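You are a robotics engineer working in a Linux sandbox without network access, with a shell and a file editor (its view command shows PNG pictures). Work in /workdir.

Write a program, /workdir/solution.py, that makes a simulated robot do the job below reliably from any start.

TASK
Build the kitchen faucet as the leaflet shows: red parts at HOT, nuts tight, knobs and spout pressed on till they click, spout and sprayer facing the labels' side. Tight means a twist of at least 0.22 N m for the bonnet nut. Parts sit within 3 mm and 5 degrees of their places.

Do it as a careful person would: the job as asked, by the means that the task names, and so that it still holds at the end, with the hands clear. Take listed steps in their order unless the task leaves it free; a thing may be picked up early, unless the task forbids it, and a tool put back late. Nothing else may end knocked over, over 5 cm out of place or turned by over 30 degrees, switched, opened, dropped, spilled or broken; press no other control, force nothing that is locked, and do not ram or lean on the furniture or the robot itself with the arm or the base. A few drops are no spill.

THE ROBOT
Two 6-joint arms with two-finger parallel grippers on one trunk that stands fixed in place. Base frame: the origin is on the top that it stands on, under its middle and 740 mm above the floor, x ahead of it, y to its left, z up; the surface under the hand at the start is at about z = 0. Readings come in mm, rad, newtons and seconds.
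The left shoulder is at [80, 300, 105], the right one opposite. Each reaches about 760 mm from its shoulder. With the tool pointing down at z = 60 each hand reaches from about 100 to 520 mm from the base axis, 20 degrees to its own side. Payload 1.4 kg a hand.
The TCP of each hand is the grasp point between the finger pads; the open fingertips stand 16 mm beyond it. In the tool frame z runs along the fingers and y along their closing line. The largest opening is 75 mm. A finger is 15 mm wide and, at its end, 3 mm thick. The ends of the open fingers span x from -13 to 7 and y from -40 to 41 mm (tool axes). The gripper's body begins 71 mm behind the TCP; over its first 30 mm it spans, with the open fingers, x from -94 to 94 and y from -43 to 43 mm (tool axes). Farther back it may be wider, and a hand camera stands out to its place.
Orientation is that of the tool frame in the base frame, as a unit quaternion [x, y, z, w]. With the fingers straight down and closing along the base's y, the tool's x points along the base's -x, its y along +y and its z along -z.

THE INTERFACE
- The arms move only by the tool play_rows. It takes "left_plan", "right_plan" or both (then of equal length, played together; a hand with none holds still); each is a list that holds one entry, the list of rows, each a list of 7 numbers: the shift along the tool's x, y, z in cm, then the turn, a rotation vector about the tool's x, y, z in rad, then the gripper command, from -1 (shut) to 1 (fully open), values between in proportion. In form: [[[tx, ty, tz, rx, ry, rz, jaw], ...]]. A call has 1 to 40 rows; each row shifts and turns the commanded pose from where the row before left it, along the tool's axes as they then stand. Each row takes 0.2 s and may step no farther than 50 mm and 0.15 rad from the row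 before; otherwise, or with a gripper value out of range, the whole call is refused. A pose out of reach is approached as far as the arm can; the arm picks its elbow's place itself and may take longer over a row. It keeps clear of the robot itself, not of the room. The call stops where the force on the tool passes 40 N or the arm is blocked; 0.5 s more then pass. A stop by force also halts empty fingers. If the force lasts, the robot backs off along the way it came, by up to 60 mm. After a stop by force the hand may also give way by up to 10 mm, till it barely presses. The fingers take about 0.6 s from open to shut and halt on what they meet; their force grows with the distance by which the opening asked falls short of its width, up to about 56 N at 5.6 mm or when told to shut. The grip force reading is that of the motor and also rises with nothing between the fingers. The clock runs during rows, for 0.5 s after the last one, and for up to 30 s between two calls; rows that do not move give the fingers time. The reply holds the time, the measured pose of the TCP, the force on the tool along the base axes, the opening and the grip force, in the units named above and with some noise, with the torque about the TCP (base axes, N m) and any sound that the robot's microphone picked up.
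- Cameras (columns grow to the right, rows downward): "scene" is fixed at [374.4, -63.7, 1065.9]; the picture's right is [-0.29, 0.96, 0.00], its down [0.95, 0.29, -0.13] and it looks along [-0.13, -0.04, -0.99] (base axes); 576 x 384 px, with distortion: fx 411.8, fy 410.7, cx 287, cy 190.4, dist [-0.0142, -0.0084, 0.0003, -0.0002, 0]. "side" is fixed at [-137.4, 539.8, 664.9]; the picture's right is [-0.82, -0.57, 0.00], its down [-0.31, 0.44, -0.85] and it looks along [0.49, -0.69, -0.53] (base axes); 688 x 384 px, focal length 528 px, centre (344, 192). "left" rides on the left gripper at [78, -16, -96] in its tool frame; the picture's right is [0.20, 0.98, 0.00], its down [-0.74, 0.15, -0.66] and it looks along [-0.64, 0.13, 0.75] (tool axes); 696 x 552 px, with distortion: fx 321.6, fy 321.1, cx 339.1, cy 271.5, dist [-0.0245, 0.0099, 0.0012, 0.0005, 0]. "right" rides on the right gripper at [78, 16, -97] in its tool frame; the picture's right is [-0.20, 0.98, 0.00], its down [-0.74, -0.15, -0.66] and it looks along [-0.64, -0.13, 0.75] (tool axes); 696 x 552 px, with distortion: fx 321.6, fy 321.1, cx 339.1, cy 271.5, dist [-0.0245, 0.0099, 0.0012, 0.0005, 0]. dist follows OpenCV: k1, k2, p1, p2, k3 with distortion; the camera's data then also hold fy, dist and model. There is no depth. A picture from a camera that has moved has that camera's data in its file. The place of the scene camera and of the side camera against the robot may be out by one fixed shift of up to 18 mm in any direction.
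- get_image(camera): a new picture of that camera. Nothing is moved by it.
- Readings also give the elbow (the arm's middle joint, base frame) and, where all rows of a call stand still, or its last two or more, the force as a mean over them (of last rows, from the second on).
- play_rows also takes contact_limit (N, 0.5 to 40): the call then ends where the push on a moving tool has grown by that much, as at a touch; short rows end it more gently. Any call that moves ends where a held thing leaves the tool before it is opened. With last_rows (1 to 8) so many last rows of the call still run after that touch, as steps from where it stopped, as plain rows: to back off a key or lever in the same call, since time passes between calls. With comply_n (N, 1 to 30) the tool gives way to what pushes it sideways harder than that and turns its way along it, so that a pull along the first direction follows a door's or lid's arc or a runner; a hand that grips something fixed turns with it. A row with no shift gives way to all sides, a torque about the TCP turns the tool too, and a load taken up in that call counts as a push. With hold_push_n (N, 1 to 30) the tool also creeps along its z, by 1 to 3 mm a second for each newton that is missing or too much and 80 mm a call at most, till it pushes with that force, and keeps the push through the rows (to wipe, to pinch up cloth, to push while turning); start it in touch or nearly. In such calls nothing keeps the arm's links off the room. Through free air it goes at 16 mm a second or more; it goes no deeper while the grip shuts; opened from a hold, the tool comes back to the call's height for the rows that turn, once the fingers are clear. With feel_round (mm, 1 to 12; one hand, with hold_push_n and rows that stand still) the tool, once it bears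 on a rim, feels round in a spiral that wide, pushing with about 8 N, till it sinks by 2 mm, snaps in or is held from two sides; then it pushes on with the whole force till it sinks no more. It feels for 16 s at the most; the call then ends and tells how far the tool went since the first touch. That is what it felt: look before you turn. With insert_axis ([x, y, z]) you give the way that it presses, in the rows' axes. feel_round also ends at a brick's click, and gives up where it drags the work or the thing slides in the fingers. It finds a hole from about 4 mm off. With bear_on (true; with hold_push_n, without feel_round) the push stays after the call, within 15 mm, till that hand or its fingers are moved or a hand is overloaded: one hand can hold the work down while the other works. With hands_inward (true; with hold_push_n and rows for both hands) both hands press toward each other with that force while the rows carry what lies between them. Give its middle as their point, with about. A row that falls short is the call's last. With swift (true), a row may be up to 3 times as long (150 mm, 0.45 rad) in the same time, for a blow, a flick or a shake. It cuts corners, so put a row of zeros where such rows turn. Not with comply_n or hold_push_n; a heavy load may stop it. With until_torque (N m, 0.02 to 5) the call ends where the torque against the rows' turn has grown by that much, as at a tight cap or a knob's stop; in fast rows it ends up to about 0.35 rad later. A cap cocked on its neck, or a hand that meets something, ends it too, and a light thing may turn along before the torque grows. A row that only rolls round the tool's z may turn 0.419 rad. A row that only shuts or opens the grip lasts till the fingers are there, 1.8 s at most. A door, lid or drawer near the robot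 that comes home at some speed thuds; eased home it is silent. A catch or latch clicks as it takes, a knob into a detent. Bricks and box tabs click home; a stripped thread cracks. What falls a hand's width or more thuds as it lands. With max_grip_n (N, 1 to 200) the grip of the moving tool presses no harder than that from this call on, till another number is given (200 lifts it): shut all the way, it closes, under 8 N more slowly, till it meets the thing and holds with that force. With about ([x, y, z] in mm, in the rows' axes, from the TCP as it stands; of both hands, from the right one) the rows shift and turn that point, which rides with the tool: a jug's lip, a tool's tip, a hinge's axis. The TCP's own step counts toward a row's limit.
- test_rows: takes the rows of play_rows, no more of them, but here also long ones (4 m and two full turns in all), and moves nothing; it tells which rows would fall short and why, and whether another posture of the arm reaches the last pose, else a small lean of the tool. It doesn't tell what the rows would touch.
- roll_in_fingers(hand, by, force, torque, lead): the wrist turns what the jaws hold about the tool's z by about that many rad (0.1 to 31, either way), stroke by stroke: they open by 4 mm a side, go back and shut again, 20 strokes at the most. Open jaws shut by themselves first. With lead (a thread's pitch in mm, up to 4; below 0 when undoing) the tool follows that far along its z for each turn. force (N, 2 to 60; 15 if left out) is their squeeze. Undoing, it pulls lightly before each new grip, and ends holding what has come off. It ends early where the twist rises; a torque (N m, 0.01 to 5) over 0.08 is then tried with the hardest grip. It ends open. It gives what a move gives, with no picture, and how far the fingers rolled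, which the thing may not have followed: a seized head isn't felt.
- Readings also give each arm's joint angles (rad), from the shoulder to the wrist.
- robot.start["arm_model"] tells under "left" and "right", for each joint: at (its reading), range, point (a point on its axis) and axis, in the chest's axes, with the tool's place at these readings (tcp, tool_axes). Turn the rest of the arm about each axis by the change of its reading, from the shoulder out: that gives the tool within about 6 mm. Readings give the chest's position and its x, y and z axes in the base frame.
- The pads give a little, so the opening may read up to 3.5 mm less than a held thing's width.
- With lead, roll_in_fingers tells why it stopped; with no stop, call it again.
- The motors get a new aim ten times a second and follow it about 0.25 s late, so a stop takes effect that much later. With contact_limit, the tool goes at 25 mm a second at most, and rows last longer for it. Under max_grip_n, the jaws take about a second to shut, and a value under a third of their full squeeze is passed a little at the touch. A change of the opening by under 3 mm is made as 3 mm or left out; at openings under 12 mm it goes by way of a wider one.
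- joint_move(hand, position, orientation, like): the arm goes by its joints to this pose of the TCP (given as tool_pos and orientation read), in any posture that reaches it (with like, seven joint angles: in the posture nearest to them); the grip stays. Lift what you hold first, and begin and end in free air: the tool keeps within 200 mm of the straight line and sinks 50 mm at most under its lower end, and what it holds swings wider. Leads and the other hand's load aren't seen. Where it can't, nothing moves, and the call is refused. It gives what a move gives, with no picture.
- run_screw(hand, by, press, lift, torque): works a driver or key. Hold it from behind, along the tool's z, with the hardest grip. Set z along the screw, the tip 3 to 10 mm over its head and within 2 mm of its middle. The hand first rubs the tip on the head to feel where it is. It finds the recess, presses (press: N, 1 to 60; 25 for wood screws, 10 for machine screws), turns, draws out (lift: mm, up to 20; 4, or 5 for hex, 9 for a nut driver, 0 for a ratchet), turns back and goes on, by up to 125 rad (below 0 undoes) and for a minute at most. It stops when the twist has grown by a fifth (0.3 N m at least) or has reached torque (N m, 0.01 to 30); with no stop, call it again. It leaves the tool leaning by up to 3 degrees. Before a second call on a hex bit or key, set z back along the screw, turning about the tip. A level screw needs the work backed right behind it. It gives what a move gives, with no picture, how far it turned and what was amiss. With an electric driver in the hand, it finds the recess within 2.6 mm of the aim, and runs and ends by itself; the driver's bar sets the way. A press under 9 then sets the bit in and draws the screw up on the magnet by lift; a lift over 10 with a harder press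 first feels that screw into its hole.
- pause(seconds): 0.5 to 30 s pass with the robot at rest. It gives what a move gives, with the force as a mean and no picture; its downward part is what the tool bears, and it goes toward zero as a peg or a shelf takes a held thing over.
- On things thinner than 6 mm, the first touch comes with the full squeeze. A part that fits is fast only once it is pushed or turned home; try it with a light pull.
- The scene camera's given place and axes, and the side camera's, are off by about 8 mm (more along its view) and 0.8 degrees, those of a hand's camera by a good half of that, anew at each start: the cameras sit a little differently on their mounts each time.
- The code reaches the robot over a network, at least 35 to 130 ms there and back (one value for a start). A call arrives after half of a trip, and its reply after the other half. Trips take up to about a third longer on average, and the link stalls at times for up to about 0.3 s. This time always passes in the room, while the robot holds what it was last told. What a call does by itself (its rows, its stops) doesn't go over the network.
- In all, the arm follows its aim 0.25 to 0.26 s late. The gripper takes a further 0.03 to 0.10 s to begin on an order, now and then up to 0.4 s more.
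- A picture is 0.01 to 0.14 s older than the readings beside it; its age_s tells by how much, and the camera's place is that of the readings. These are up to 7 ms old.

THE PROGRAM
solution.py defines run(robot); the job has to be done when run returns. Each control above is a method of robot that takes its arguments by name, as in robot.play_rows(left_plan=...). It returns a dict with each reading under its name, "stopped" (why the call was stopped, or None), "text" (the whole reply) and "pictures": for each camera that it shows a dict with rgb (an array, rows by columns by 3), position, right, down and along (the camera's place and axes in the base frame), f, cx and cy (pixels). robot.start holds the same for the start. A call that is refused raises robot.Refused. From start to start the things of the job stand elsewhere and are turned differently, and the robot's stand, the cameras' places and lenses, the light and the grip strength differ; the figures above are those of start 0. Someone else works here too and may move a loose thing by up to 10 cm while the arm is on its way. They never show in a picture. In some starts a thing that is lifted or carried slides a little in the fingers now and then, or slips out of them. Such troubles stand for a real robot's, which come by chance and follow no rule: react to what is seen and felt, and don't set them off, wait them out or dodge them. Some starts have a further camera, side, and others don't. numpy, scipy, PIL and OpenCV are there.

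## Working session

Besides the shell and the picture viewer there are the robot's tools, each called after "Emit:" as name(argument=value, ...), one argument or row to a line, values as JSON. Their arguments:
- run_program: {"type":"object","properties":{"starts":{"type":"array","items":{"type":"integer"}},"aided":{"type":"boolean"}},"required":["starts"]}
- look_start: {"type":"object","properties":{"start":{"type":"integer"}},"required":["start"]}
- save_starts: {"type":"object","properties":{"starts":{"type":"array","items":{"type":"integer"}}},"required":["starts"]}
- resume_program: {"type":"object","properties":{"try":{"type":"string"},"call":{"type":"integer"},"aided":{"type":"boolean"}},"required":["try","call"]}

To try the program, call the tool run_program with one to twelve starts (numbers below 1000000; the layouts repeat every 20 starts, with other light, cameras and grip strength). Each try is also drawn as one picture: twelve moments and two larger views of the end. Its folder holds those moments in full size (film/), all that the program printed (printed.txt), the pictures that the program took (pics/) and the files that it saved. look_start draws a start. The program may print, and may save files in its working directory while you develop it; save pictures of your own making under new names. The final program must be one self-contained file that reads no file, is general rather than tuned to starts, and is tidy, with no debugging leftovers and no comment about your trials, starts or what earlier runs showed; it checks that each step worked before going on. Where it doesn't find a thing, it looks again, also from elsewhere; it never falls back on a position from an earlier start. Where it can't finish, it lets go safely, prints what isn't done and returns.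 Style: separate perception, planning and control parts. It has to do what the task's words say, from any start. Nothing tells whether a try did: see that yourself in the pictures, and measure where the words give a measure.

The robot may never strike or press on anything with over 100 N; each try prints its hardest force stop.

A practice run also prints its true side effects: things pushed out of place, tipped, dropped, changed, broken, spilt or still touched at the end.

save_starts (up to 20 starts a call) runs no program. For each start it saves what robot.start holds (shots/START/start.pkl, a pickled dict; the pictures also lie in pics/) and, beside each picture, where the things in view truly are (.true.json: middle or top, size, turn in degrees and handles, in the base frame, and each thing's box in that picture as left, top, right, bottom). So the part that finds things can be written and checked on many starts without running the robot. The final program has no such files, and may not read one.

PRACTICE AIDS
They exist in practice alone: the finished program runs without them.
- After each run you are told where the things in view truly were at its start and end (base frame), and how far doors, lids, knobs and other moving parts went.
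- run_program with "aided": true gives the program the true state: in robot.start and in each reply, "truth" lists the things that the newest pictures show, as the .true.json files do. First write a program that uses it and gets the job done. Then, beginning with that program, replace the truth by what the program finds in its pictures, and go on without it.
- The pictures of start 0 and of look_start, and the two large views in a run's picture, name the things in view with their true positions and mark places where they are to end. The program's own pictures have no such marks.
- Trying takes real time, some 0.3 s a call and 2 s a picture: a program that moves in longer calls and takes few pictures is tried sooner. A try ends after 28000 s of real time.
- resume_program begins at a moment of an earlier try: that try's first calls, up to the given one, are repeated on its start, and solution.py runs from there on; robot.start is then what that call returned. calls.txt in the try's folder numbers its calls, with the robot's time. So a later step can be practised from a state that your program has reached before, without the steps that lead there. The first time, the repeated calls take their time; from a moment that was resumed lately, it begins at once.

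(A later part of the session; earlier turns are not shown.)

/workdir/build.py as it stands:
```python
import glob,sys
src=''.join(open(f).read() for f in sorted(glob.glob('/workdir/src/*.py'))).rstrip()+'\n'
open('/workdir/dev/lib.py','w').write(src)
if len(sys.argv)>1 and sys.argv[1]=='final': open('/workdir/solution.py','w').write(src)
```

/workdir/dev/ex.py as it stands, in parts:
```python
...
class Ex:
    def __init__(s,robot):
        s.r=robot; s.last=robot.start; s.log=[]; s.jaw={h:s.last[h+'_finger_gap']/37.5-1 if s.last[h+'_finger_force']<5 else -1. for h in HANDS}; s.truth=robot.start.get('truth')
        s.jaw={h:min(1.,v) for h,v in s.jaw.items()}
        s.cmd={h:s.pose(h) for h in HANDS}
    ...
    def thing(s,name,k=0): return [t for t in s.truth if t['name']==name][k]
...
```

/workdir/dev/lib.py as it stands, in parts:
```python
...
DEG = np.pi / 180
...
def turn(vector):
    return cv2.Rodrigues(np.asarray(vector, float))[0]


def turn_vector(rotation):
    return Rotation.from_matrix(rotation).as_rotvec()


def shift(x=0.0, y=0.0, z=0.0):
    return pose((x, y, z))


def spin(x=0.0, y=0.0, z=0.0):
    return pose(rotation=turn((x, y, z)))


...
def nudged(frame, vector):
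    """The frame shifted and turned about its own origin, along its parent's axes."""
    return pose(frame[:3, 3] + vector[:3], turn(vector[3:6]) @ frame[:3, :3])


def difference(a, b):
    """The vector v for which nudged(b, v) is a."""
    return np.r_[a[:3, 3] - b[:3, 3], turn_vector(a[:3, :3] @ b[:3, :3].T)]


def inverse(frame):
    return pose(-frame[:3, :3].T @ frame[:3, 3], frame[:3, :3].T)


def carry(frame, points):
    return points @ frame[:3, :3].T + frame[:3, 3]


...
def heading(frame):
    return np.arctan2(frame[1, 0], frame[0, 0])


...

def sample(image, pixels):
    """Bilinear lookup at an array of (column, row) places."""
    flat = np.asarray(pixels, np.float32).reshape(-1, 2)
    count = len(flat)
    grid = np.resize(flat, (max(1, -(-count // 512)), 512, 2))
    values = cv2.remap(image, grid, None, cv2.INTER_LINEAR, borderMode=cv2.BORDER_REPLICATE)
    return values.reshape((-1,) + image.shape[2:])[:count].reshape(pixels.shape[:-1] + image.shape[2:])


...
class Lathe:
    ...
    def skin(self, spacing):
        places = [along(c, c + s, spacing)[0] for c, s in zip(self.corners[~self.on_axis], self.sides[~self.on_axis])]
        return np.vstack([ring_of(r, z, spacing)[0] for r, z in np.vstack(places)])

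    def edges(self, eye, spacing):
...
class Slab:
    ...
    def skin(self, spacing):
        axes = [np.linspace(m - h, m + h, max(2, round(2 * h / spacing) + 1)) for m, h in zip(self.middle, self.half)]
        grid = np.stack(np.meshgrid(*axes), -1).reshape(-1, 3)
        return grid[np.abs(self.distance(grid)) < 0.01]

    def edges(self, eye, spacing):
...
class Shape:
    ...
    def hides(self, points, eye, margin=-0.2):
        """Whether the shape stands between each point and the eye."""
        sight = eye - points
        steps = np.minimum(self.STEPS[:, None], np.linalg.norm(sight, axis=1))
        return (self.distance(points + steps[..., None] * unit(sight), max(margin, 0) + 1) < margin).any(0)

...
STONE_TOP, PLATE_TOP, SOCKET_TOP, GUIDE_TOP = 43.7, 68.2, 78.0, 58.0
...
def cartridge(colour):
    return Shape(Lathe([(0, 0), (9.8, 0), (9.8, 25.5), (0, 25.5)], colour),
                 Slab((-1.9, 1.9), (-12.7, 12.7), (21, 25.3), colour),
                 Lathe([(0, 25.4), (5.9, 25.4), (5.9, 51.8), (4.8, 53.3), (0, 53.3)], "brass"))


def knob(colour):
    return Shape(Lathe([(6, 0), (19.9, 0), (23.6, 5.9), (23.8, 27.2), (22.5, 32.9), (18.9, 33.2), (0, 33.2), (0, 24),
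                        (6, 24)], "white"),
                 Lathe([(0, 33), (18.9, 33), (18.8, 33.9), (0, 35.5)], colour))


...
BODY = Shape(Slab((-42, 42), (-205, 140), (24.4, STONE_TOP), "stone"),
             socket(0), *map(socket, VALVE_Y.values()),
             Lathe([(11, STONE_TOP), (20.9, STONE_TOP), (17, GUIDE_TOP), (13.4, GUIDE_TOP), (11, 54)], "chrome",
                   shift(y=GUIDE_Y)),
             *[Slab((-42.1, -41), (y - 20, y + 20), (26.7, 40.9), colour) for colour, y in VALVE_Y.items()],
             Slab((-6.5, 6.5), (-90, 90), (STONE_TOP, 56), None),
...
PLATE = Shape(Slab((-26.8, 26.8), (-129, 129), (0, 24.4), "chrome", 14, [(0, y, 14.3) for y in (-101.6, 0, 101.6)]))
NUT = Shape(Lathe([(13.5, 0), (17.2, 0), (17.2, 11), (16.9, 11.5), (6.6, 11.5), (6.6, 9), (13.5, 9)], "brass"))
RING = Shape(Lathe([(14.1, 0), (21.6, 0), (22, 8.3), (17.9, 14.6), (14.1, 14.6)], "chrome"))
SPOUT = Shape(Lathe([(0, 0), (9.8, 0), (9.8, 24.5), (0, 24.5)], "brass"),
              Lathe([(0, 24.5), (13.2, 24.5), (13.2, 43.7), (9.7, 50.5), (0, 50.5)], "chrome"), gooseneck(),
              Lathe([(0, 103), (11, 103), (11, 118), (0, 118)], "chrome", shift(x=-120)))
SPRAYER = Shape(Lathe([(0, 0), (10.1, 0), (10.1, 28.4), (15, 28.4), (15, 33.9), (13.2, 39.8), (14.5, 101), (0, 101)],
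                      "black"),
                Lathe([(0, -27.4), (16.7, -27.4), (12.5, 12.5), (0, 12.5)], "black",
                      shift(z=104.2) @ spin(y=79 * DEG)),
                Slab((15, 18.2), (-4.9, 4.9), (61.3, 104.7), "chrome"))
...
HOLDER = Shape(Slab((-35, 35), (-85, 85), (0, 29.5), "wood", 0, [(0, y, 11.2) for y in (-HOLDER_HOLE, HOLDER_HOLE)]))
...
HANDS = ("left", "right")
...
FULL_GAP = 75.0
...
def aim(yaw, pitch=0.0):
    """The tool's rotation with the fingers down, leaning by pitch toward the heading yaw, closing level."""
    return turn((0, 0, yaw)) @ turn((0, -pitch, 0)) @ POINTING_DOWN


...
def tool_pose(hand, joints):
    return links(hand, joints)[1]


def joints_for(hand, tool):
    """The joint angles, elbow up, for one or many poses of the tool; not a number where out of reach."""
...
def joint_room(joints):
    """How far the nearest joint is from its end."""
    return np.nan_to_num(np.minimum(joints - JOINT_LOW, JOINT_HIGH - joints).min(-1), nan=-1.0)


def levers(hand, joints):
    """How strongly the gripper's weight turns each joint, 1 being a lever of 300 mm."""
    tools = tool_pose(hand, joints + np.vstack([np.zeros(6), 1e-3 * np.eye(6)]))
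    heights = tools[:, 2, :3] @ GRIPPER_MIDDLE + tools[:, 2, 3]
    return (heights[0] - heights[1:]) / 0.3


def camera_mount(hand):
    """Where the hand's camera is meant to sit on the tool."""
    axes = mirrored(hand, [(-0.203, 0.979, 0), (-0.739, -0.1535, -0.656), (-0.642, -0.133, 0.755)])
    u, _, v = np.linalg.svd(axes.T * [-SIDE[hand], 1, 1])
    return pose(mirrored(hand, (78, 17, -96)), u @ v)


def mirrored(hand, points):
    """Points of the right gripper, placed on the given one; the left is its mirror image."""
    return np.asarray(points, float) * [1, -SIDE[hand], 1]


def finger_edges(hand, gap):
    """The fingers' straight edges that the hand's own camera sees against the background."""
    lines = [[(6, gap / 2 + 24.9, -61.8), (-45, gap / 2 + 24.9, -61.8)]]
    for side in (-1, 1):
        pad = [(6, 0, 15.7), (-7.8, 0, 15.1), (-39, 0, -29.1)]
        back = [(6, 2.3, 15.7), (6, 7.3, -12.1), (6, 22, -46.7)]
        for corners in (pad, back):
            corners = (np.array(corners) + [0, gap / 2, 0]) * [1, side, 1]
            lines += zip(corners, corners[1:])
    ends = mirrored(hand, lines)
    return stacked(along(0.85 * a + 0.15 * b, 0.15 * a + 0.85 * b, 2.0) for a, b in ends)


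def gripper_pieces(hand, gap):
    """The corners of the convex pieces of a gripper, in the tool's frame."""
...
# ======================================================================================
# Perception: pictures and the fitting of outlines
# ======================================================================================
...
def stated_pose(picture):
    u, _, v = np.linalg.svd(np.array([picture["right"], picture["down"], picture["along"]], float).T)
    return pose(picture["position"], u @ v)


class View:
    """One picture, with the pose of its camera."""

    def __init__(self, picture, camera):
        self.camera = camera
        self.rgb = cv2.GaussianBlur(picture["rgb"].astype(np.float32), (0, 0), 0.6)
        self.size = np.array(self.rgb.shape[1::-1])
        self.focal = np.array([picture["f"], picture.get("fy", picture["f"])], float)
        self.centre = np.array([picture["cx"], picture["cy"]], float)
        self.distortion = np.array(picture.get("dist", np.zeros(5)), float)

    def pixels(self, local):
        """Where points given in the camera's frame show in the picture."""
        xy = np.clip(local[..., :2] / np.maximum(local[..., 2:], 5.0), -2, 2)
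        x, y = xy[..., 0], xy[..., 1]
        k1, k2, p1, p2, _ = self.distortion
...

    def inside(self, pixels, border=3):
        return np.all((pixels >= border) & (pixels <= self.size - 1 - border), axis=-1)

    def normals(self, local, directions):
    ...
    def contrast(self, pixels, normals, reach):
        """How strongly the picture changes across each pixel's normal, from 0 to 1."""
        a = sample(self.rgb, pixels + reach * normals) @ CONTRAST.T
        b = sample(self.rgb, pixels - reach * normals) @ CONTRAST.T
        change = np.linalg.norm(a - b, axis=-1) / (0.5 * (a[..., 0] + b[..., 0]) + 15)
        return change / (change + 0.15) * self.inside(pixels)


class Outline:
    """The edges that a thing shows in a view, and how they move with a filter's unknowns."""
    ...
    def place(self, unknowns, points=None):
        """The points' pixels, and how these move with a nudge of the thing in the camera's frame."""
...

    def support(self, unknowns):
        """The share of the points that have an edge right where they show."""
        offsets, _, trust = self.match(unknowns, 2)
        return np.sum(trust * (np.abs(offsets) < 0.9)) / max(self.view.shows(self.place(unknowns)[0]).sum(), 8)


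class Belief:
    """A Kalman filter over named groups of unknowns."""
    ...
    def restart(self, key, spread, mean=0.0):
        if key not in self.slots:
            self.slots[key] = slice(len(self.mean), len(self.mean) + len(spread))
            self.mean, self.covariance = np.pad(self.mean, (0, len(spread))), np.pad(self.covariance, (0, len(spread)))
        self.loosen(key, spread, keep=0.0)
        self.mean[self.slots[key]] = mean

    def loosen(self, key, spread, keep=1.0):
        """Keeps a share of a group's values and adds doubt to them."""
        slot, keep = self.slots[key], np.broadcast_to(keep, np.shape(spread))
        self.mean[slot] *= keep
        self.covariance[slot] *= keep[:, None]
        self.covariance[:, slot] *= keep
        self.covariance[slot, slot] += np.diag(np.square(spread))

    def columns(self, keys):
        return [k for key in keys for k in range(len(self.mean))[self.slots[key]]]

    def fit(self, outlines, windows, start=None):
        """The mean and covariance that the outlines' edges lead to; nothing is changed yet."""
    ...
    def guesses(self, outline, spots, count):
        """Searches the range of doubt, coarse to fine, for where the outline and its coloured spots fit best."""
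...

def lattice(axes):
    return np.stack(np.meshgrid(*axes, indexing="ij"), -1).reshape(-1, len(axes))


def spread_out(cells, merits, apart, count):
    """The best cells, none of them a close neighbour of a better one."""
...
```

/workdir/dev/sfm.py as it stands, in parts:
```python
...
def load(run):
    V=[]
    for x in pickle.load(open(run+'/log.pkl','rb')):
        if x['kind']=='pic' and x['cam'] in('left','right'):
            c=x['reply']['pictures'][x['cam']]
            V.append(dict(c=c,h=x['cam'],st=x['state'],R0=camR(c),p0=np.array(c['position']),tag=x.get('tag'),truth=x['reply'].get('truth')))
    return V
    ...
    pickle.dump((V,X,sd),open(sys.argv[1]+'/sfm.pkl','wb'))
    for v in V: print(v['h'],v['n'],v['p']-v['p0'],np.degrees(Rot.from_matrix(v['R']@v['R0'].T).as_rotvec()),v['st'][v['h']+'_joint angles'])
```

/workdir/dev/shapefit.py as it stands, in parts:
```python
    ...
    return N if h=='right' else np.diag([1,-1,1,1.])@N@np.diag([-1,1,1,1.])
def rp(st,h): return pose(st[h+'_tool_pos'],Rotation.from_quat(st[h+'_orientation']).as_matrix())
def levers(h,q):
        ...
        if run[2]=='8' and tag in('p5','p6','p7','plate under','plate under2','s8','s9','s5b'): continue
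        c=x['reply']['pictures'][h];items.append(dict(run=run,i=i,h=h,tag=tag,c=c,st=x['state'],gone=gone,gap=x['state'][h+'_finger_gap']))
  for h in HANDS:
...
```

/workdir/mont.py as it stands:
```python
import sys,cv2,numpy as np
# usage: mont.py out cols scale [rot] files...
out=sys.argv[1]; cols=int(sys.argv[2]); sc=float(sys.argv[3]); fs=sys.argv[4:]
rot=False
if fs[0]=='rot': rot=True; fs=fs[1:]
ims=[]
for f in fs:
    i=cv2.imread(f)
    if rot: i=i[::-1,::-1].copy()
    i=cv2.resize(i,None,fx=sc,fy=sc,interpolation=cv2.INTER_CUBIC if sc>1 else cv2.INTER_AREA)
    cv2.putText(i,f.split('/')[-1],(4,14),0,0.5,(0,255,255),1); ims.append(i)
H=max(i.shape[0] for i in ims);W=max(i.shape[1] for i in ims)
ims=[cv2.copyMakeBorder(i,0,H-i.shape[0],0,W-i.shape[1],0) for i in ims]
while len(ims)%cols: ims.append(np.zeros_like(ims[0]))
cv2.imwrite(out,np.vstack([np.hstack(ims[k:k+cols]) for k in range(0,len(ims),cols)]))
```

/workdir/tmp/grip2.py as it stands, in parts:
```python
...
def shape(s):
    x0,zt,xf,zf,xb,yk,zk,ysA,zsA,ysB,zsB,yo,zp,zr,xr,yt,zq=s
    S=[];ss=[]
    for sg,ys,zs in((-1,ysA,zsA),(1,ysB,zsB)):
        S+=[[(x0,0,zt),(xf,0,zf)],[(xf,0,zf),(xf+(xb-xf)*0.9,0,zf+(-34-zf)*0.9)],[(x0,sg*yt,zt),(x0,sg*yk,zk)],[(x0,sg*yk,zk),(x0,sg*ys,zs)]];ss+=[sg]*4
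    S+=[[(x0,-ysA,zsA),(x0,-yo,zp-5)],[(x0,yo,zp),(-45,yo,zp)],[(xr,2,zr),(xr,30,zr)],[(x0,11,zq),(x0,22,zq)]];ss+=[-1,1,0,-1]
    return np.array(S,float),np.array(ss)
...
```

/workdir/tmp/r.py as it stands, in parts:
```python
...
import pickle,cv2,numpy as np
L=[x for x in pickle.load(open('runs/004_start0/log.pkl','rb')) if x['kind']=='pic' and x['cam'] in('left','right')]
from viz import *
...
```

```bash
cd /workdir; python3 - <<'E'
s=open('src/30_view.py').read()
s=s.replace('''class View:
    """One picture, with the pose of its camera."""

    def __init__(self, picture, camera):
        self.camera = camera
        self.rgb = cv2.GaussianBlur(picture["rgb"].astype(np.float32), (0, 0), 0.6)
        self.size = np.array(self.rgb.shape[1::-1])
''','''def ramp(values, start, end):
    return np.clip((values - start) / (end - start), 0, 1)


def tints(rgb):
    """For each pixel the logarithms of red over green, of green over blue, and of green."""
    red, green, blue = np.moveaxis(np.log(rgb + 8), -1, 0)
    return np.stack([red - green, green - blue, green], -1)


def colour_maps(tint):
    """How much each pixel looks like each of the kit's colours, from its tint relative to the table's."""
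    u, v, light = np.moveaxis(tint, -1, 0)
    red, blue = ramp(u - np.maximum(v, 0), 0.2, 0.45), ramp(-u - v, 0.55, 0.85)
    grey = ramp(-u - v, 0.12, 0.26) * (1 - blue)
    return {"red": red, "blue": blue, "grey": grey, "brass": ramp(v - np.maximum(u - 0.2, 0), 0.2, 0.42),
            "black": grey * ramp(light, -0.4, -0.8), "white": grey * ramp(light, -0.7, -0.2),
            "wood": ramp(np.hypot(u - 0.14, v - 0.14), 0.14, 0.07), "stone": ramp(u - v, 0.03, 0.09) * (1 - red) * (1 - blue),
            "table": ramp(np.hypot(u, v), 0.09, 0.04) * ramp(light, -1.3, -0.9)}


class View:
    """One picture, with the pose of its camera."""

    def __init__(self, name, picture, camera):
        self.name, self.camera = name, camera
        self.rgb = cv2.GaussianBlur(picture["rgb"].astype(np.float32), (0, 0), 0.6)
        self.size = np.array(self.rgb.shape[1::-1])
        self.clear = np.pad(np.ones(self.size[::-1] - 8, np.uint8), 4)
        self.colours, self.blurred = {}, {}
''')
s=s.replace('''    def inside(self, pixels, border=3):
        return np.all((pixels >= border) & (pixels <= self.size - 1 - border), axis=-1)
''','''    def cover(self, local, margin):
        """Marks as hidden what lies behind the convex body with these corners, given in the camera's frame."""
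        if np.all(local[:, 2] > 5):
            hull = cv2.convexHull(np.round(self.pixels(local)).astype(np.int32))
            cv2.fillConvexPoly(self.clear, hull, 0)
            cv2.polylines(self.clear, [hull], True, 0, 2 * margin)

    def shows(self, pixels):
        return sample(self.clear, pixels) > 0

    def likeness(self, colour, pixels, blur):
        key = colour, max(1, round(blur / 2))
        if key not in self.blurred:
            self.blurred[key] = cv2.GaussianBlur(self.colours[colour], (0, 0), key[1])
        return np.where(self.shows(pixels), sample(self.blurred[key], pixels), 0.3)
''')
s=s.replace("return change / (change + 0.15) * self.inside(pixels)","return np.where(self.shows(pixels), change / (change + 0.15), 0.25)")
open('src/30_view.py','w').write(s)
E
cat > src/34_world.py <<'E'


# ======================================================================================
# Perception: where the hands, the cameras and the things truly are
# ======================================================================================

def doubt(across, up, lean, yaw):
    """The spreads of a pose: sideways and upward in mm, lean and yaw in degrees."""
    return np.array([across, across, up, lean * DEG, lean * DEG, yaw * DEG])


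def read_joints(reply, hand):
    """The joint readings, with the left arm's mirrored back, and refined by the finer reading of the tool's place."""
    joints = np.array(reply[hand + "_joint angles"], float)[[0, 1, 3, 4, 5, 6]]
    if hand == "left":
        joints = joints * [-1, 1, 1, 1, -1, -1] + [0, 0, 0, 0, np.pi, 0]
    places = tool_pose(hand, joints + np.vstack([np.zeros(6), 1e-4 * np.eye(6)]))[:, :3, 3]
    slopes = (places[1:] - places[0]) / 1e-4
    return joints + slopes @ np.linalg.solve(slopes.T @ slopes + 1e4 * np.eye(3), reply[hand + "_tool_pos"] - places[0])


class Thing:
    """A rigid thing. Its anchor is its pose on its parent: the base (None), a hand, or another thing."""

    def __init__(self, name, shape):
        self.name, self.shape, self.parent, self.anchor = name, shape, None, None
        self.spots = {colour: shape.skin(4.0, colour) for colour in {s.colour for s in shape.solids} - {None, "chrome"}}


class World:
    """The best knowledge of every pose, with the errors of the arms' readings and of the cameras' places."""
    OFFSETS, SAG = np.full(6, 1.5 * DEG), np.array([0, 1, 1, 1, 1, 0]) * 0.5 * DEG
    PLAY = np.array([0.14, 0.06, 0.06, 0.09, 0.1, 0.1]) * DEG
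    TINT_BINS = np.arange(0.04, 0.3, 0.01), np.arange(0.14, 0.38, 0.01)

    def __init__(self, start):
        self.belief, self.things = Belief(), []
        self.joints, self.levers, self.gaps, self.looked_from, self.stated, self.table_tints = {}, {}, {}, {}, {}, {}
        self.read(start)
        for hand in HANDS:
            self.belief.restart((hand, "joints"), np.r_[self.OFFSETS, self.SAG + 1e-6], np.r_[np.zeros(6), self.SAG])
            self.belief.restart((hand, "play"), self.PLAY)
            self.belief.restart((hand, "camera"), doubt(5, 5, 0.35, 0.35))
            self.stated[hand] = inverse(tool_pose(hand, self.joints[hand])) @ stated_pose(start["pictures"][hand])
            self.looked_from[hand] = self.joints[hand]
        for name in set(start["pictures"]) - set(HANDS):
            self.belief.restart((name, "camera"), doubt(10, 14, 0.6, 0.6))
            self.stated[name] = stated_pose(start["pictures"][name])

    def read(self, reply):
        for hand in HANDS:
            self.joints[hand], self.gaps[hand] = read_joints(reply, hand), reply[hand + "_finger_gap"]
            self.levers[hand] = levers(hand, self.joints[hand])

    def group(self, key, unknowns=None):
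        return (self.belief.mean if unknowns is None else unknowns)[self.belief.slots[key]]

    def play_kept(self, hand, joints):
        """The share of each joint's play, as last seen, that still holds at these readings."""
        moved = joints - self.looked_from[hand]
        return np.exp(-(moved / 0.005) ** 2 - np.linalg.norm(moved) / 0.4)

    def joint_errors(self, hand, joints, loads, unknowns=None):
        offsets, sag = np.split(self.group((hand, "joints"), unknowns), 2)
        return offsets + sag * loads + self.play_kept(hand, joints) * self.group((hand, "play"), unknowns)

    def true_joints(self, hand, unknowns=None):
        return self.joints[hand] + self.joint_errors(hand, self.joints[hand], self.levers[hand], unknowns)

    def readings_for(self, hand, true_joints):
        loads = levers(hand, true_joints)
        return true_joints - self.joint_errors(hand, true_joints - self.joint_errors(hand, true_joints, loads), loads)

    def frame(self, of, unknowns=None):
        """The true pose of a hand's tool or of a thing."""
        if of in HANDS:
            return tool_pose(of, self.true_joints(of, unknowns))
        return np.eye(4) if of is None else self.frame(of.parent, unknowns) @ self.seat(of, unknowns)

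    def seat(self, thing, unknowns=None):
        """The thing's pose on its parent."""
        return nudged(thing.anchor, self.group(thing, unknowns))

    def mount(self, name, unknowns=None):
        return nudged(CAMERA_MOUNT[name] if name in HANDS else self.stated[name], self.group((name, "camera"), unknowns))

    def camera(self, name, unknowns=None):
        return self.frame(name if name in HANDS else None, unknowns) @ self.mount(name, unknowns)

    def keys(self, of):
        if of in HANDS:
            return [(of, "joints"), (of, "play")]
        return [of] + self.keys(of.parent) if isinstance(of, Thing) else []

    def put(self, thing, frame, spread, parent=None):
        """Starts afresh with a thing at a pose on a parent."""
        thing.parent, thing.anchor = parent, frame
        self.belief.restart(thing, spread)
        if thing not in self.things:
            self.things.append(thing)

    def forget(self, thing):
        self.things.remove(thing)

    def held_by(self, hand):
        return next((thing for thing in self.things if thing.parent == hand), None)

    def view(self, name, picture):
        """Makes a view of a new picture, with the robot's own gripper masked and its colours sorted."""
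        if name in HANDS:
            self.joints[name] = joints_for(name, stated_pose(picture) @ inverse(self.stated[name]))
            kept = self.play_kept(name, self.joints[name])
            self.belief.loosen((name, "play"), self.PLAY * np.sqrt(1.02 - kept ** 2), kept)
            self.belief.loosen((name, "joints"), np.r_[self.OFFSETS, self.SAG] * 0.01)
            self.looked_from[name] = self.joints[name]
        view = View(name, picture, self.camera(name))
        if name in HANDS:
            for piece in gripper_pieces(name, self.gaps[name]):
                view.cover(carry(inverse(self.mount(name)), piece), 3)
        tint = tints(view.rgb)
        view.colours = colour_maps(tint - self.table_tint(view, tint).astype(np.float32))
        return view

    def table_tint(self, view, tint):
        """The commonest wood-like tint on the table, over all of this camera's pictures."""
        places = lattice([np.arange(40.0, 560, 8), np.arange(-600.0, 400, 8), [0.0]])
        local = carry(inverse(view.camera), places)
        pixels = view.pixels(local[local[:, 2] > 50])
        found = sample(tint, pixels[view.shows(pixels)])
        counts = np.histogram2d(found[:, 0], found[:, 1], self.TINT_BINS)[0]
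        self.table_tints[view.name] = self.table_tints.get(view.name, 0) + ndimage.gaussian_filter(counts, 1.5)
        peak = np.unravel_index(self.table_tints[view.name].argmax(), counts.shape)
        hue = np.array([bins[k] + 0.005 for bins, k in zip(self.TINT_BINS, peak)])
        wood = found[np.linalg.norm(found[:, :2] - hue, axis=1) < 0.05]
        return np.r_[hue, np.median(wood[:, 2]) if len(wood) > 40 else np.median(tint[..., 2]) + 0.2]

    def visible(self, view, thing, points, unknowns):
        """Which of the thing's points nothing else hides."""
        camera = self.camera(view.name, unknowns)
        places = carry(self.frame(thing, unknowns), points)
        local = carry(inverse(camera), places)
        keep = (local[:, 2] > 20) & view.shows(view.pixels(local))
        for other in self.things:
            if other is not thing and keep.any():
                inward = inverse(self.frame(other, unknowns))
                keep[keep] = ~other.shape.hides(carry(inward, places[keep]), carry(inward, camera[:3, 3]), 0.8)
        return keep

    def outline(self, view, thing, unknowns):
        def to_camera(x):
            return inverse(self.camera(view.name, x)) @ self.frame(thing, x)

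        eye = inverse(to_camera(unknowns))[:3, 3]
        spacing = max(1.2, 3 * np.linalg.norm(eye - thing.shape.middle) / view.focal[0])
        points, directions = thing.shape.edges(eye, spacing)
        keep = self.visible(view, thing, points, unknowns)
        keys = {(view.name, "camera")} | set(self.keys(view.name)) ^ set(self.keys(thing))
        if keep.sum() < 12:
            return None
        return Outline(view, points[keep], directions[keep], to_camera, unknowns, self.belief.columns(keys))

    def spots(self, view, thing, unknowns):
        """Points of each colour that show on the thing."""
        eye, found = carry(inverse(self.frame(thing, unknowns)), self.camera(view.name, unknowns)[:3, 3]), {}
        for colour, points in thing.spots.items():
            points = points[np.linspace(0, len(points) - 1, min(len(points), 150)).astype(int)]
            points = points[~thing.shape.hides(points, eye)]
            points = points[self.visible(view, thing, points, unknowns)]
            if len(points) > 3:
                found[colour] = points[::-(-len(points) // 40)]
        return found

    def best_fit(self, outline, spots, tries):
        """Searches the outline's range of doubt and fits it at the likeliest places; gives the best unknowns."""
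        fits = [self.belief.fit([outline], (4, 2.5), guess)[0] for guess in self.belief.guesses(outline, spots, tries)]
        return max(fits, key=lambda x: outline.support(x) + 0.5 * outline.likeness(x, spots))

    def measure(self, view, thing, least=0.45, tries=3):
        """Fits a thing to a view and learns from it if enough of its edges are there; gives that share, or None."""
        outline = self.outline(view, thing, self.belief.mean)
        if outline is None:
            return None
        unknowns = self.best_fit(outline, self.spots(view, thing, self.belief.mean), tries)
        outline = self.outline(view, thing, unknowns) or outline
        unknowns, covariance = self.belief.fit([outline], (3, 2), unknowns)
        support = outline.support(unknowns)
        if support >= least:
            self.belief.mean, self.belief.covariance = unknowns, covariance
            view.camera = self.camera(view.name)
        return support

    def measure_mount(self, hand, pictures):
        """Finds the camera's place on the tool from the open fingers; a mean of pictures blurs their background."""
        blend = dict(pictures[0], rgb=np.mean([picture["rgb"] for picture in pictures], 0))
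        outline = Outline(View(hand, blend, np.eye(4)), *finger_edges(hand, FULL_GAP),
                          lambda x: inverse(self.mount(hand, x)), self.belief.mean,
                          self.belief.columns([(hand, "camera")]))
        self.belief.mean, self.belief.covariance = self.belief.fit([outline], (2, 2), self.best_fit(outline, {}, 6))
        return outline.support(self.belief.mean)
E
python3 - <<'E'
s=open('/workdir/src/32_belief.py').read()
s=s.replace('''    def support(self, unknowns):''','''    def likeness(self, unknowns, spots):
        """How well the picture's colours agree with the thing's coloured spots."""
        shares = [self.view.likeness(colour, self.place(unknowns, points)[0], 1).mean() for colour, points in spots.items()]
        return np.mean(shares) if shares else 0.0

    def support(self, unknowns):''')
open('/workdir/src/32_belief.py','w').write(s)
s=open('/workdir/src/22_arm_model.py').read()
a=s.index('def camera_mount');b=s.index('def mirrored');fn=s[a:b];s=s[:a]+s[b:]
s=s.replace('def finger_edges',fn+'CAMERA_MOUNT = {hand: camera_mount(hand) for hand in HANDS}\n\n\ndef finger_edges')
open('/workdir/src/22_arm_model.py','w').write(s)
s=open('/workdir/src/10_geometry.py').read()
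s=s.replace('''def sample(image''','''def lattice(axes):
    return np.stack(np.meshgrid(*axes, indexing="ij"), -1).reshape(-1, len(axes))


def sample(image''')
open('/workdir/src/10_geometry.py','w').write(s)
s=open('/workdir/src/32_belief.py').read()
s=s.replace('''def lattice(axes):
    return np.stack(np.meshgrid(*axes, indexing="ij"), -1).reshape(-1, len(axes))


''','')
open('/workdir/src/32_belief.py','w').write(s)
E
python3 build.py; cat > tmp/t1.py <<'E'
import sys,pickle,time;sys.path.insert(0,'/workdir/dev')
from lib import *
np.set_printoptions(precision=2,suppress=True,linewidth=200)
st=pickle.load(open('shots/0/start.pkl','rb'));W=World(st)
L=[x for x in pickle.load(open('runs/004_start0/log.pkl','rb')) if x['kind']=='pic' and x['cam'] in HANDS]
for h in HANDS: t=time.time();print(h,W.measure_mount(h,[x['reply']['pictures'][h] for x in L if x['cam']==h][:4]),W.group((h,'camera')),time.time()-t)
body=Thing('body',BODY);W.put(body,shift(385,-185,0)@spin(z=.03),doubt(10,1e-3,1e-3,2))
for i,x in enumerate(L):
    h=x['cam'];W.read(x['state']);t=time.time();v=W.view(h,x['reply']['pictures'][h]);t1=time.time()-t;b=inverse(W.frame(body))@W.frame(h)
    s=W.measure(v,body);a=inverse(W.frame(body))@W.frame(h);d=difference(a,b)
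    print(i,h,s and round(s,2),'jump',d[:3],d[3:]/DEG,W.frame(body)[:2,3],round(t1,2),round(time.time()-t,2))
for h in HANDS: print(W.group((h,'joints'))/DEG,W.group((h,'camera')))
E
python3 tmp/t1.py
```

```text
left 0.9289320537022182 [ 4.75 -1.19 -6.57  0.01 -0.   -0.  ] 0.10290408134460449
right 0.9266639436994281 [ 0.17 -0.12 -3.71  0.   -0.    0.  ] 0.06998801231384277
0 right 0.74 jump [11.99  9.6   4.14] [ 0.04 -1.76  3.54] [ 378.42 -188.77] 0.02 0.35
1 right 0.76 jump [ 0.33  0.21 -0.31] [-0.02 -0.07  0.02] [ 377.73 -189.13] 0.02 0.24
2 right 0.75 jump [ 1.6  -0.17  0.38] [-0.07 -0.12  0.01] [ 375.8 -190.6] 0.02 0.21
3 right 0.75 jump [-0.1   0.47  0.42] [-0.01 -0.08  0.11] [ 376.08 -190.63] 0.01 0.23
4 right 0.7 jump [ 1.01 -0.49  0.61] [ 0.04 -0.12 -0.07] [ 374.82 -191.34] 0.01 0.22
5 right 0.7 jump [ 0.2  -0.35 -0.42] [-0.04  0.09 -0.07] [ 374.85 -191.34] 0.01 0.22
6 right 0.75 jump [-0.04 -0.59 -0.36] [-0.13  0.07 -0.08] [ 374.64 -191.26] 0.01 0.22
7 right 0.76 jump [ 0.56 -0.7  -0.25] [-0.05 -0.05 -0.19] [ 374.76 -191.3 ] 0.01 0.21
8 right 0.72 jump [-0.55  1.17 -0.05] [ 0.   -0.    0.27] [ 374.82 -191.42] 0.01 0.22
9 right 0.81 jump [-0.96  0.93 -0.09] [0.01 0.06 0.22] [ 374.81 -191.48] 0.01 0.21
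10 right 0.81 jump [-0.29  0.38 -0.15] [-0.06  0.04  0.09] [ 374.99 -191.54] 0.01 0.24
11 right 0.81 jump [0.15 0.85 0.18] [ 0.07 -0.05  0.17] [ 374.82 -191.63] 0.01 0.24
12 right 0.79 jump [-0.71  1.38 -0.11] [0.11 0.05 0.26] [ 374.9  -192.06] 0.01 0.2
13 right 0.69 jump [-0.3   0.8  -0.21] [0.06 0.07 0.11] [ 374.9  -192.15] 0.01 0.17
14 right 0.74 jump [ 0.36 -0.44  0.13] [-0.06 -0.06 -0.07] [ 374.84 -192.07] 0.01 0.2
15 right 0.78 jump [ 0.37 -0.89 -0.04] [-0.14 -0.02 -0.06] [ 374.68 -192.  ] 0.01 0.19
16 right 0.74 jump [ 0.67 -0.43 -0.09] [-0.02 -0.02 -0.1 ] [ 374.62 -192.05] 0.01 0.18
17 right 0.72 jump [-0.16 -0.03 -0.29] [-0.05  0.04  0.02] [ 374.61 -192.05] 0.01 0.2
18 right 0.69 jump [-0.35  0.58  0.23] [-0.03 -0.05  0.19] [ 374.57 -192.11] 0.01 0.22
19 right 0.73 jump [-0.02  1.33  0.2 ] [ 0.02 -0.12  0.28] [ 374.51 -192.09] 0.01 0.24
20 right 0.73 jump [-0.    1.06 -0.11] [ 0.03 -0.05  0.13] [ 374.49 -192.14] 0.01 0.21
21 right 0.75 jump [-0.48  0.84  0.02] [0.07 0.07 0.04] [ 374.47 -192.39] 0.01 0.24
22 right 0.78 jump [-0.3  -0.18  0.26] [-0.05 -0.01 -0.  ] [ 374.51 -192.52] 0.01 0.23
23 right 0.76 jump [-0.41  0.01 -0.19] [ 0.17  0.09 -0.2 ] [ 374.61 -192.73] 0.01 0.23
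24 right 0.74 jump [-0.19  0.4   0.  ] [0.02 0.02 0.04] [ 374.61 -192.81] 0.01 0.24
25 left 0.76 jump [-3.81  5.3   4.56] [ 0.7   0.35 -0.56] [ 374.58 -192.76] 0.01 0.18
26 left 0.84 jump [ 0.87  1.29 -0.9 ] [-0.12  0.15  0.03] [ 374.74 -193.21] 0.01 0.15
27 left 0.72 jump [1.42 0.76 0.59] [ 0.25  0.12 -0.23] [ 374.32 -191.98] 0.01 0.19
28 left 0.63 jump [ 0.81  1.72 -1.17] [0.28 0.21 0.29] [ 374.28 -191.89] 0.02 0.17
29 left 0.72 jump [-2.11 -1.48 -0.02] [ 0.11  0.07 -0.43] [ 374.28 -191.98] 0.01 0.19
30 left 0.67 jump [0.15 0.61 0.51] [ 0.09 -0.09 -0.05] [ 374.35 -192.13] 0.01 0.2
31 left 0.81 jump [-0.6   0.78 -2.11] [ 0.36  0.24 -0.16] [ 374.21 -191.58] 0.01 0.19
32 left 0.74 jump [-0.65 -0.38 -0.25] [-0.01  0.03 -0.15] [ 374.24 -191.68] 0.01 0.15
33 left 0.76 jump [-1.62 -1.75 -0.04] [-0.13  0.1  -0.4 ] [ 374.29 -191.74] 0.01 0.15
34 left 0.7 jump [1.34 0.64 0.32] [-0.08 -0.14  0.26] [ 374.26 -191.65] 0.01 0.17
[ 0.57 -0.37 -0.6   1.79 -0.27  1.29  0.    0.5   0.85  1.03  0.53  0.  ] [ 4.71 -0.88 -6.78  0.01  0.   -0.  ]
[ 1.09 -1.12  0.33 -0.92  0.43 -1.56  0.    0.49  0.49  0.86  0.89 -0.  ] [ 0.42 -0.77 -3.68 -0.   -0.   -0.  ]
```

```bash
cd /workdir; cat > src/60_arm.py <<'E'


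# ======================================================================================
# Control: one arm
# ======================================================================================

class Arm:
    """Turns true poses into rows, and feeds the readings and pictures to the world."""
    WIGGLE = np.outer([16, -13, 10, -7, 4, -2, 0], [1, 1, -1, 1, 1, 1]) * 1e-3

    def __init__(self, robot, world, hand):
        self.robot, self.world, self.hand = robot, world, hand
        self.command, self.opening, self.reply = self.reading(), FULL_GAP, robot.start

    def reading(self):
        return tool_pose(self.hand, self.world.joints[self.hand])

    def pose(self):
        return self.world.frame(self.hand)

    def gap(self):
        return self.world.gaps[self.hand]

    def as_read(self, true_pose):
        """The pose that the arm reads when it truly has the given one."""
        return tool_pose(self.hand, self.world.readings_for(self.hand, joints_for(self.hand, true_pose)))

    def note(self, reply):
        self.reply = reply
        self.world.read(reply)

    def play(self, poses, **options):
        """Runs through poses as the arm reads them; tells whether it got to the end."""
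        for first in range(0, len(poses), 40):
            rows = []
            for target in poses[first:first + 40]:
                step = inverse(self.command) @ target
                jaw = np.clip(2 * self.opening / FULL_GAP - 1, -1, 1)
                rows.append([float(v) for v in (*step[:3, 3] / 10, *turn_vector(step[:3, :3]), jaw)])
                self.command = target
            self.note(self.robot.play_rows(**{self.hand + "_plan": [rows]}, **options))
            cut_short = bool(self.reply["stopped"]) or "out of reach" in self.reply["text"]
            if cut_short or "hold_push_n" in options:
                self.command = self.reading()
            if cut_short:
                return False
        return True

    def steps(self, start, end, stride):
        change = difference(end, start)
        count = int(np.ceil(max(np.linalg.norm(change[:3]) / stride, np.linalg.norm(change[3:]) / 0.12, 1e-6)))
        return [nudged(start, change * (k + 1) / count) for k in range(count)]

    def line(self, target, stride=30.0, **options):
        """Goes straight to a true pose, by at most stride mm a row."""
        return self.play(self.steps(self.command, self.as_read(target), stride), **options)

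    def settle(self, target, tolerance=0.8, tries=3):
        """Comes to rest at a true pose in free air. A fading wiggle frees the joints from their friction."""
        for _ in range(tries):
            goal = self.as_read(target)
            joints = joints_for(self.hand, goal)
            wiggle = list(tool_pose(self.hand, joints + self.WIGGLE))
            if not self.play(self.steps(self.command, wiggle[0], 30.0) + wiggle[1:]):
                return False
            miss = difference(self.reading(), goal)
            if np.linalg.norm(miss * [1, 1, 0.5, 50, 50, 50]) < tolerance:
                break
            self.command = nudged(self.command, 0.75 * miss)
        return True

    def set_opening(self, opening, force=200.0):
        self.opening = opening
        return self.play([self.command], max_grip_n=force)

    def press(self, force, rows=8, feel=None, **options):
        """Pushes straight down with a force; with feel, it seeks a hole within that many mm."""
        if feel:
            options["feel_round"] = feel
        down = [float(v) for v in -self.pose()[2, :3]]
        return self.play([self.command] * rows, hold_push_n=force, insert_axis=down, **options)

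    def picture(self):
        return self.robot.get_image(camera=self.hand)["pictures"][self.hand]

    def look(self):
        return self.world.view(self.hand, self.picture())
E
python3 build.py; cat > dev/hx.py <<'E'
"""dev harness: call counter, checkpoints, overlays"""
import pickle,os,time,glob
from lib import *
import lib
np.set_printoptions(precision=2,suppress=True,linewidth=200)
def P(p,yaw=0,pitch=0): return pose(p,aim(yaw*DEG,pitch*DEG))
def Z(x,y,yaw,z=0): return pose((x,y,z),turn((0,0,yaw*DEG)))
def extra(r): return [l for l in r['text'].split('\n') if l.strip() and not l.startswith(('clock','left_','right_','chest')) and 'joints allow' not in l]
class Rec:
    def __init__(s,robot,n=0): s.r=robot;s.start=robot.start;s.n=n;s.Refused=robot.Refused;s.last=robot.start;s.truth=robot.start.get('truth');s.log=[]
    def __getattr__(s,name):
        if name.startswith('__') or name=='r': raise AttributeError(name)
        def f(**k):
            r=getattr(s.r,name)(**k);s.n+=1
            if r.get('truth'): s.truth=r['truth']
            if name!='get_image':
                s.last=r;e=extra(r)
                if e: print(f'  [{s.n}] >>',' | '.join(e)[:420])
            s.log.append((s.n,name,k,r));return r
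        return f
def overlay(W,v,things,path,zoom=None):
    im=cv2.convertScaleAbs(v.rgb[...,::-1],alpha=1.3);s=2;im=cv2.resize(im,None,fx=s,fy=s,interpolation=cv2.INTER_CUBIC)
    for t in things:
        o=W.outline(v,t,W.belief.mean)
        if o:
            for u in o.place(W.belief.mean)[0]: cv2.circle(im,tuple(np.round((u+.5)*s-.5).astype(int)),1,(0,255,0),-1)
    cv2.imwrite(path,im[::-1,::-1] if v.name in HANDS else im,[cv2.IMWRITE_JPEG_QUALITY,88])
def save(name,R,*objs):
    arms=[a for o in objs if isinstance(o,dict) for a in o.values() if isinstance(a,Arm)]
    for a in arms: a.robot=None
    pickle.dump((R.n,os.getcwd(),objs),open(f'/workdir/tmp/ck_{name}.pkl','wb'));print('checkpoint',name,'call',R.n,os.getcwd())
    for a in arms: a.robot=R
def load(name,robot):
    n,_,objs=pickle.load(open(f'/workdir/tmp/ck_{name}.pkl','rb'));R=Rec(robot,n)
    for o in objs:
        if isinstance(o,dict):
            for a in o.values():
                if isinstance(a,Arm): a.robot=R
    return (R,*objs)
E
cat > dev/x1.py <<'E'
from hx import *
TABLE=lambda s,y:doubt(s,.05,.05,y)
class X:
    def __init__(s,R,W,A,T): s.R,s.W,s.A,s.T=R,W,A,T
    def go(s,h,T,stride=35):
        a=s.A[h];q0=s.W.true_joints(h);q1=joints_for(h,T);assert joint_room(q1)>0.02,(T[:3,3],q1)
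        p=a.steps(a.command,a.as_read(T),stride)
        if joint_room(joints_for(h,np.array(p))).min()<0.02:
            q0=joints_for(h,a.command);q1=joints_for(h,a.as_read(T));n=int(max(abs(q1-q0).max()/.05,2));p=[tool_pose(h,q0+(q1-q0)*(i+1)/n) for i in range(n)]
        return a.play(p)
    def see(s,h,*names,tag=''):
        v=s.A[h].look();o=[]
        for n in names:
            t=s.T[n];b=inverse(s.W.frame(h))@s.W.frame(t);u=s.W.measure(v,t);d=difference(inverse(s.W.frame(h))@s.W.frame(t),b);o.append(f'{n} {u and round(u,2)} {d[:3].round(1)} {(d[3:]/DEG).round(1)}')
        print(f'[{s.R.n}] see',tag,'; '.join(o));overlay(s.W,v,[s.T[n] for n in names],f'o{s.R.n:03d}.jpg');return v
    def pick(s,h,n,z,yaw,pitch,opening,force=200,lift=60,also=(),dx=0):
        a=s.A[h];t=s.T[n];G=lambda up:pose(s.W.frame(t)[:3,3]+[0,0,z+up],aim(yaw()*DEG,pitch*DEG))@shift(dx,0,0)
        a.opening=opening;s.go(h,G(lift));s.see(h,*also,n);a.settle(G(lift*.6),tries=1);s.see(h,*also,n);a.line(G(0),12);print('at',difference(a.pose(),G(0))[:3])
        a.set_opening(0,force);print('gap',a.gap(),a.reply[h+'_finger_force'])
        s.W.put(t,inverse(a.pose())@s.W.frame(t),doubt(1.5,1.5,2,2),h);a.line(shift(z=lift)@a.pose(),20)
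    def rel(s,n,seat):
        d=difference(inverse(s.W.frame(s.T['body']))@s.W.frame(s.T[n]),seat);return d[:3],d[3:]/DEG
    def want(s,h,n,seat,up,yawfree=False):
        t=s.T[n];G=s.W.frame(s.T['body'])@shift(z=up)@seat
        if yawfree: G=G@spin(z=heading(s.W.frame(t))-heading(G))
        return G@inverse(s.W.seat(t))
    def hover(s,h,n,seat,up,also=(),yawfree=False,times=2):
        for i in range(times):
            s.A[h].settle(s.want(h,n,seat,up,yawfree));s.see(h,'body',*also,n);print('   rel',*s.rel(n,seat))
    def st(s,h,n,seat,tag): r=s.A[h].reply;print(tag,'rel',*s.rel(n,seat),'F',r[h+'_force'],'T',r[h+'_wrist_torque'],'gap',r[h+'_finger_gap'])
    def drop(s,h,n,opening,up=40):
        a=s.A[h];t=s.T[n];F=inverse(s.W.frame(s.T['body']))@s.W.frame(t);a.set_opening(opening);s.W.put(t,F,doubt(1,2,1,2),s.T['body']);a.line(shift(z=up)@a.pose(),15)
def begin(robot):
    R=Rec(robot);W=World(robot.start);A={h:Arm(R,W,h) for h in HANDS}
    sp=Z(333.5,-477.9,-108,7)
    D=dict(body=(BODY,Z(375,-195,0)),plate=(PLATE,Z(219,-155,40)),rc=(cartridge('red'),Z(63,-55,103)),bc=(cartridge('blue'),Z(349,22,-7)),ring=(RING,Z(233,-355,0)),sprayer=(SPRAYER,Z(451,-457,167.7)),
      n1=(NUT,Z(249,62,0)),n2=(NUT,Z(363,127,0)),rk=(knob('red'),Z(441,-144,0)),bk=(knob('blue'),Z(452,14,0)),spout=(SPOUT,sp),holder=(HOLDER,Z(281,-461,-108)))
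    T={}
    for n,(sh,F) in D.items(): T[n]=Thing(n,sh);W.put(T[n],F,TABLE(4,3) if n!='spout' else doubt(3,.5,1,3))
    x=X(R,W,A,T)
    for h,ps in (('right',[P([380,-270,150],0,8),P([330,-220,150],0,5),P([330,-120,150],-40,5)]),('left',[P([380,270,150],0,8),P([320,60,150],-30,10),P([300,30,150],-70,10)])):
        pics=[]
        for p in ps: x.go(h,p);pics.append(A[h].picture())
        print(h,'mount',W.measure_mount(h,pics))
        for p in ps[::-1][:2]: x.go(h,p);x.see(h,'body')
        if h=='left': x.go(h,P([300,330,170],0,15))
    return x
E
cat > solution.py <<'E'
import sys; sys.path.insert(0,'/workdir/dev')
from x1 import *
def run(robot):
    x=begin(robot);r='right';a=x.A[r];W=x.W;T=x.T
    x.go(r,P([240,-160,150],60,0));x.see(r,'body','plate')
    x.pick(r,'plate',23,lambda:heading(W.frame(T['plate']))/DEG+90,0,75,lift=70)
    x.go(r,P([219,-155,135],130,0));x.see(r,'plate');x.go(r,P([240,-170,135],90,0));x.see(r,'body','plate')
    seat=shift(z=STONE_TOP)
    x.go(r,x.want(r,'plate',seat,55));x.hover(r,'plate',seat,46)
    save('plate',x.R,W,x.A,T)
    a.line(x.want(r,'plate',seat,18),10);x.st(r,'plate',seat,'18');x.see(r,'body','plate');x.st(r,'plate',seat,'18')
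    a.line(x.want(r,'plate',seat,-3),4,contact_limit=8);x.st(r,'plate',seat,'touch');x.see(r,'body','plate');x.st(r,'plate',seat,'touch')
    a.press(8,feel=4);x.st(r,'plate',seat,'felt');x.see(r,'body','plate');x.st(r,'plate',seat,'felt')
    x.drop(r,'plate',70,60);x.see(r,'body','plate');x.st(r,'plate',seat,'end')
    save('plate_done',x.R,W,x.A,T)
E
```

```text
(no output)
```

Emit:
run_program(
  starts=[0],
  aided=true,
)

```text
start 0: the program ran to its end; ended at 79 s after 51 calls; force stops 0; side effects: faucet deck is still touched; picture: runs/010_start0/film.png
truly, at the start (base frame, mm): deck plate middle [219.0, -155.0, 13.0], turned 130.0 degrees; red cartridge middle [63.0, -55.0, 27.0], turned 13.0 degrees; blue cartridge middle [349.0, 22.0, 27.0], turned -97.0 degrees; spout ring middle [233.0, -355.0, 8.0], turned -36.0 degrees; side sprayer middle [457.0, -458.0, 60.0], turned 77.0 degrees; bonnet nut middle [249.0, 62.0, 6.0], turned -86.0 degrees; red knob middle [441.0, -144.0, 19.0], turned -178.0 degrees; bonnet nut middle [363.0, 127.0, 6.0], turned -76.0 degrees; blue knob middle [452.0, 14.0, 19.0], turned 61.0 degrees; spout middle [352.0, -420.0, 101.0], turned 162.0 degrees; panel cover middle [345.0, 245.0, 30.0], turned -180.0 degrees; cover rest middle [345.0, 245.0, 9.0], turned -90.0 degrees; faucet leaflet middle [615.0, -228.0, 133.0], turned -91.0 degrees; parts holder middle [281.0, -461.0, 15.0], turned -108.0 degrees; panel leaflet middle [614.0, 520.0, 133.0], turned -90.0 degrees
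truly, at the end (base frame, mm): deck plate middle [219.0, -156.0, 13.0], turned 129.0 degrees; red cartridge middle [63.0, -55.0, 27.0], turned 13.0 degrees; blue cartridge middle [349.0, 22.0, 27.0], turned -97.0 degrees; spout ring middle [233.0, -355.0, 8.0], turned -36.0 degrees; side sprayer middle [457.0, -458.0, 60.0], turned 77.0 degrees; bonnet nut middle [249.0, 62.0, 6.0], turned -86.0 degrees; red knob middle [441.0, -144.0, 19.0], turned -178.0 degrees; bonnet nut middle [363.0, 127.0, 6.0], turned -76.0 degrees; blue knob middle [452.0, 14.0, 19.0], turned 61.0 degrees; spout middle [352.0, -420.0, 101.0], turned 162.0 degrees; panel cover middle [345.0, 245.0, 30.0], turned -180.0 degrees; cover rest middle [345.0, 245.0, 9.0], turned -90.0 degrees; faucet leaflet middle [615.0, -228.0, 133.0], turned -91.0 degrees; parts holder middle [281.0, -461.0, 15.0], turned -108.0 degrees; panel leaflet middle [614.0, 520.0, 133.0], turned -90.0 degrees
right mount 0.9253326143537249
[8] see  body 0.75 [ 3.5 -7.   4.5] [1.4 0.9 1.7]
[10] see  body 0.78 [-2.6 -0.9 -0.2] [-0.1  0.1  0.2]
left mount 0.9276135989597866
[18] see  body 0.72 [-8.6 -2.  -2.1] [ 0.6 -1.2 -1.4]
[20] see  body 0.71 [-1.1  4.4  2.1] [-0.3  0.1 -0.3]
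[23] see  body 0.74 [-0.7  1.   0.1] [-0.1  0.  -0.1]; plate 0.83 [ 1.1  1.3 -0. ] [-0.   0.  -0.8]
[25] see  plate 0.75 [-0.6 -0.8  0. ] [ 0.1 -0.1 -0.2]
[27] see  plate 0.81 [ 0.2 -0.1  0.3] [-0.  -0.1  0.1]
at [0.58 1.8  2.23]
gap 53.3 56.1
  [31] >> stopped in row 1 (right hand): the held thing left the tool; the commanded pose is now the measured one
[32] see  plate 0.38 [0. 0. 0.] [0. 0. 0.]
[34] see  body 0.8 [ 1.6 -0.3 -0. ] [0.  0.1 0.3]; plate 0.26 [0. 0. 0.] [0. 0. 0.]
[39] see  body 0.8 [-0.2  0.2 -0.1] [-0.  0. -0.]; plate 0.4 [0. 0. 0.] [0. 0. 0.]
   rel [ 1.38  1.24 45.04] [ 0.18 -0.16  0.11]
[42] see  body 0.74 [-0.1  0.3  0. ] [-0.  0. -0.]; plate 0.39 [0. 0. 0.] [0. 0. 0.]
   rel [ 1.01  0.5  45.48] [ 0.2  -0.18 -0.02]
checkpoint plate call 42 /workdir/runs/010_start0
18 rel [ 0.44  0.02 21.81] [ 0.13 -0.36 -0.02] F [0.7, -0.1, 1.8] T [0.0, 0.05, 0.05] gap 0.0
[44] see  body 0.8 [ 0.2  0.1 -0.1] [-0.   0.   0.1]; plate 0.65 [ 0.9  5.3 -5.7] [ 3.5  0.6 -0. ]
18 rel [-4.49 -0.6  27.36] [-0.41 -3.88  0.03] F [0.7, -0.1, 1.8] T [0.0, 0.05, 0.05] gap 0.0
  [45] >> stopped in row 5 (right hand): the force on the tool changed by as much as was asked; the commanded pose now lies on the row's line, as far along as the tool got
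touch rel [-8.25 -3.47 24.75] [-1.04 -1.95 -0.15] F [-1.3, -0.7, -0.7] T [-0.04, 0.0, -0.01] gap 0.0
[46] see  body 0.68 [0.  0.4 0.2] [-0.1 -0.   0. ]; plate 0.07 [0. 0. 0.] [0. 0. 0.]
touch rel [-7.76 -3.25 24.97] [-0.92 -2.07 -0.1 ] F [-1.3, -0.7, -0.7] T [-0.04, 0.0, -0.01] gap 0.0
  [47] >> the right tool went since the first touch: [-0.2, -0.7, -0.4]
felt rel [-8.48 -2.04 23.65] [-5.41 -4.23 -1.34] F [1.3, -4.6, 9.4] T [0.11, 0.02, 0.0] gap 0.0
[48] see  body 0.65 [-0.5  1.5  0.5] [-0.2  0.  -0.1]; plate 0.14 [0. 0. 0.] [0. 0. 0.]
felt rel [-7.02 -1.96 24.22] [-5.23 -4.54 -1.41] F [1.3, -4.6, 9.4] T [0.11, 0.02, 0.0] gap 0.0
[51] see  body 0.63 [-0.4  1.5  0.6] [-0.3  0.  -0. ]; plate 0.47 [-0.3 -3.4  0. ] [-0.9  0.8 -3. ]
end rel [-3.77 -1.72 24.07] [-5.67 -3.67  1.66] F [-2.8, -12.6, -21.3] T [0.99, -0.64, 0.6] gap 0.6
checkpoint plate_done call 51 /workdir/runs/010_start0
```

```bash
cd /workdir; python3 mont.py tmp/a.png 3 0.5 runs/010_start0/o027.jpg runs/010_start0/o032.jpg runs/010_start0/o051.jpg; sed -n 26,34p runs/010_start0/calls.txt | cut -c1-400
```

```text
26 28.1 s play_rows
27 28.2 s get_image
28 29.8 s play_rows
29 31.3 s play_rows
30 32.7 s play_rows
31 33.4 s play_rows
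32 33.5 s get_image
33 35.5 s play_rows
34 35.6 s get_image
```

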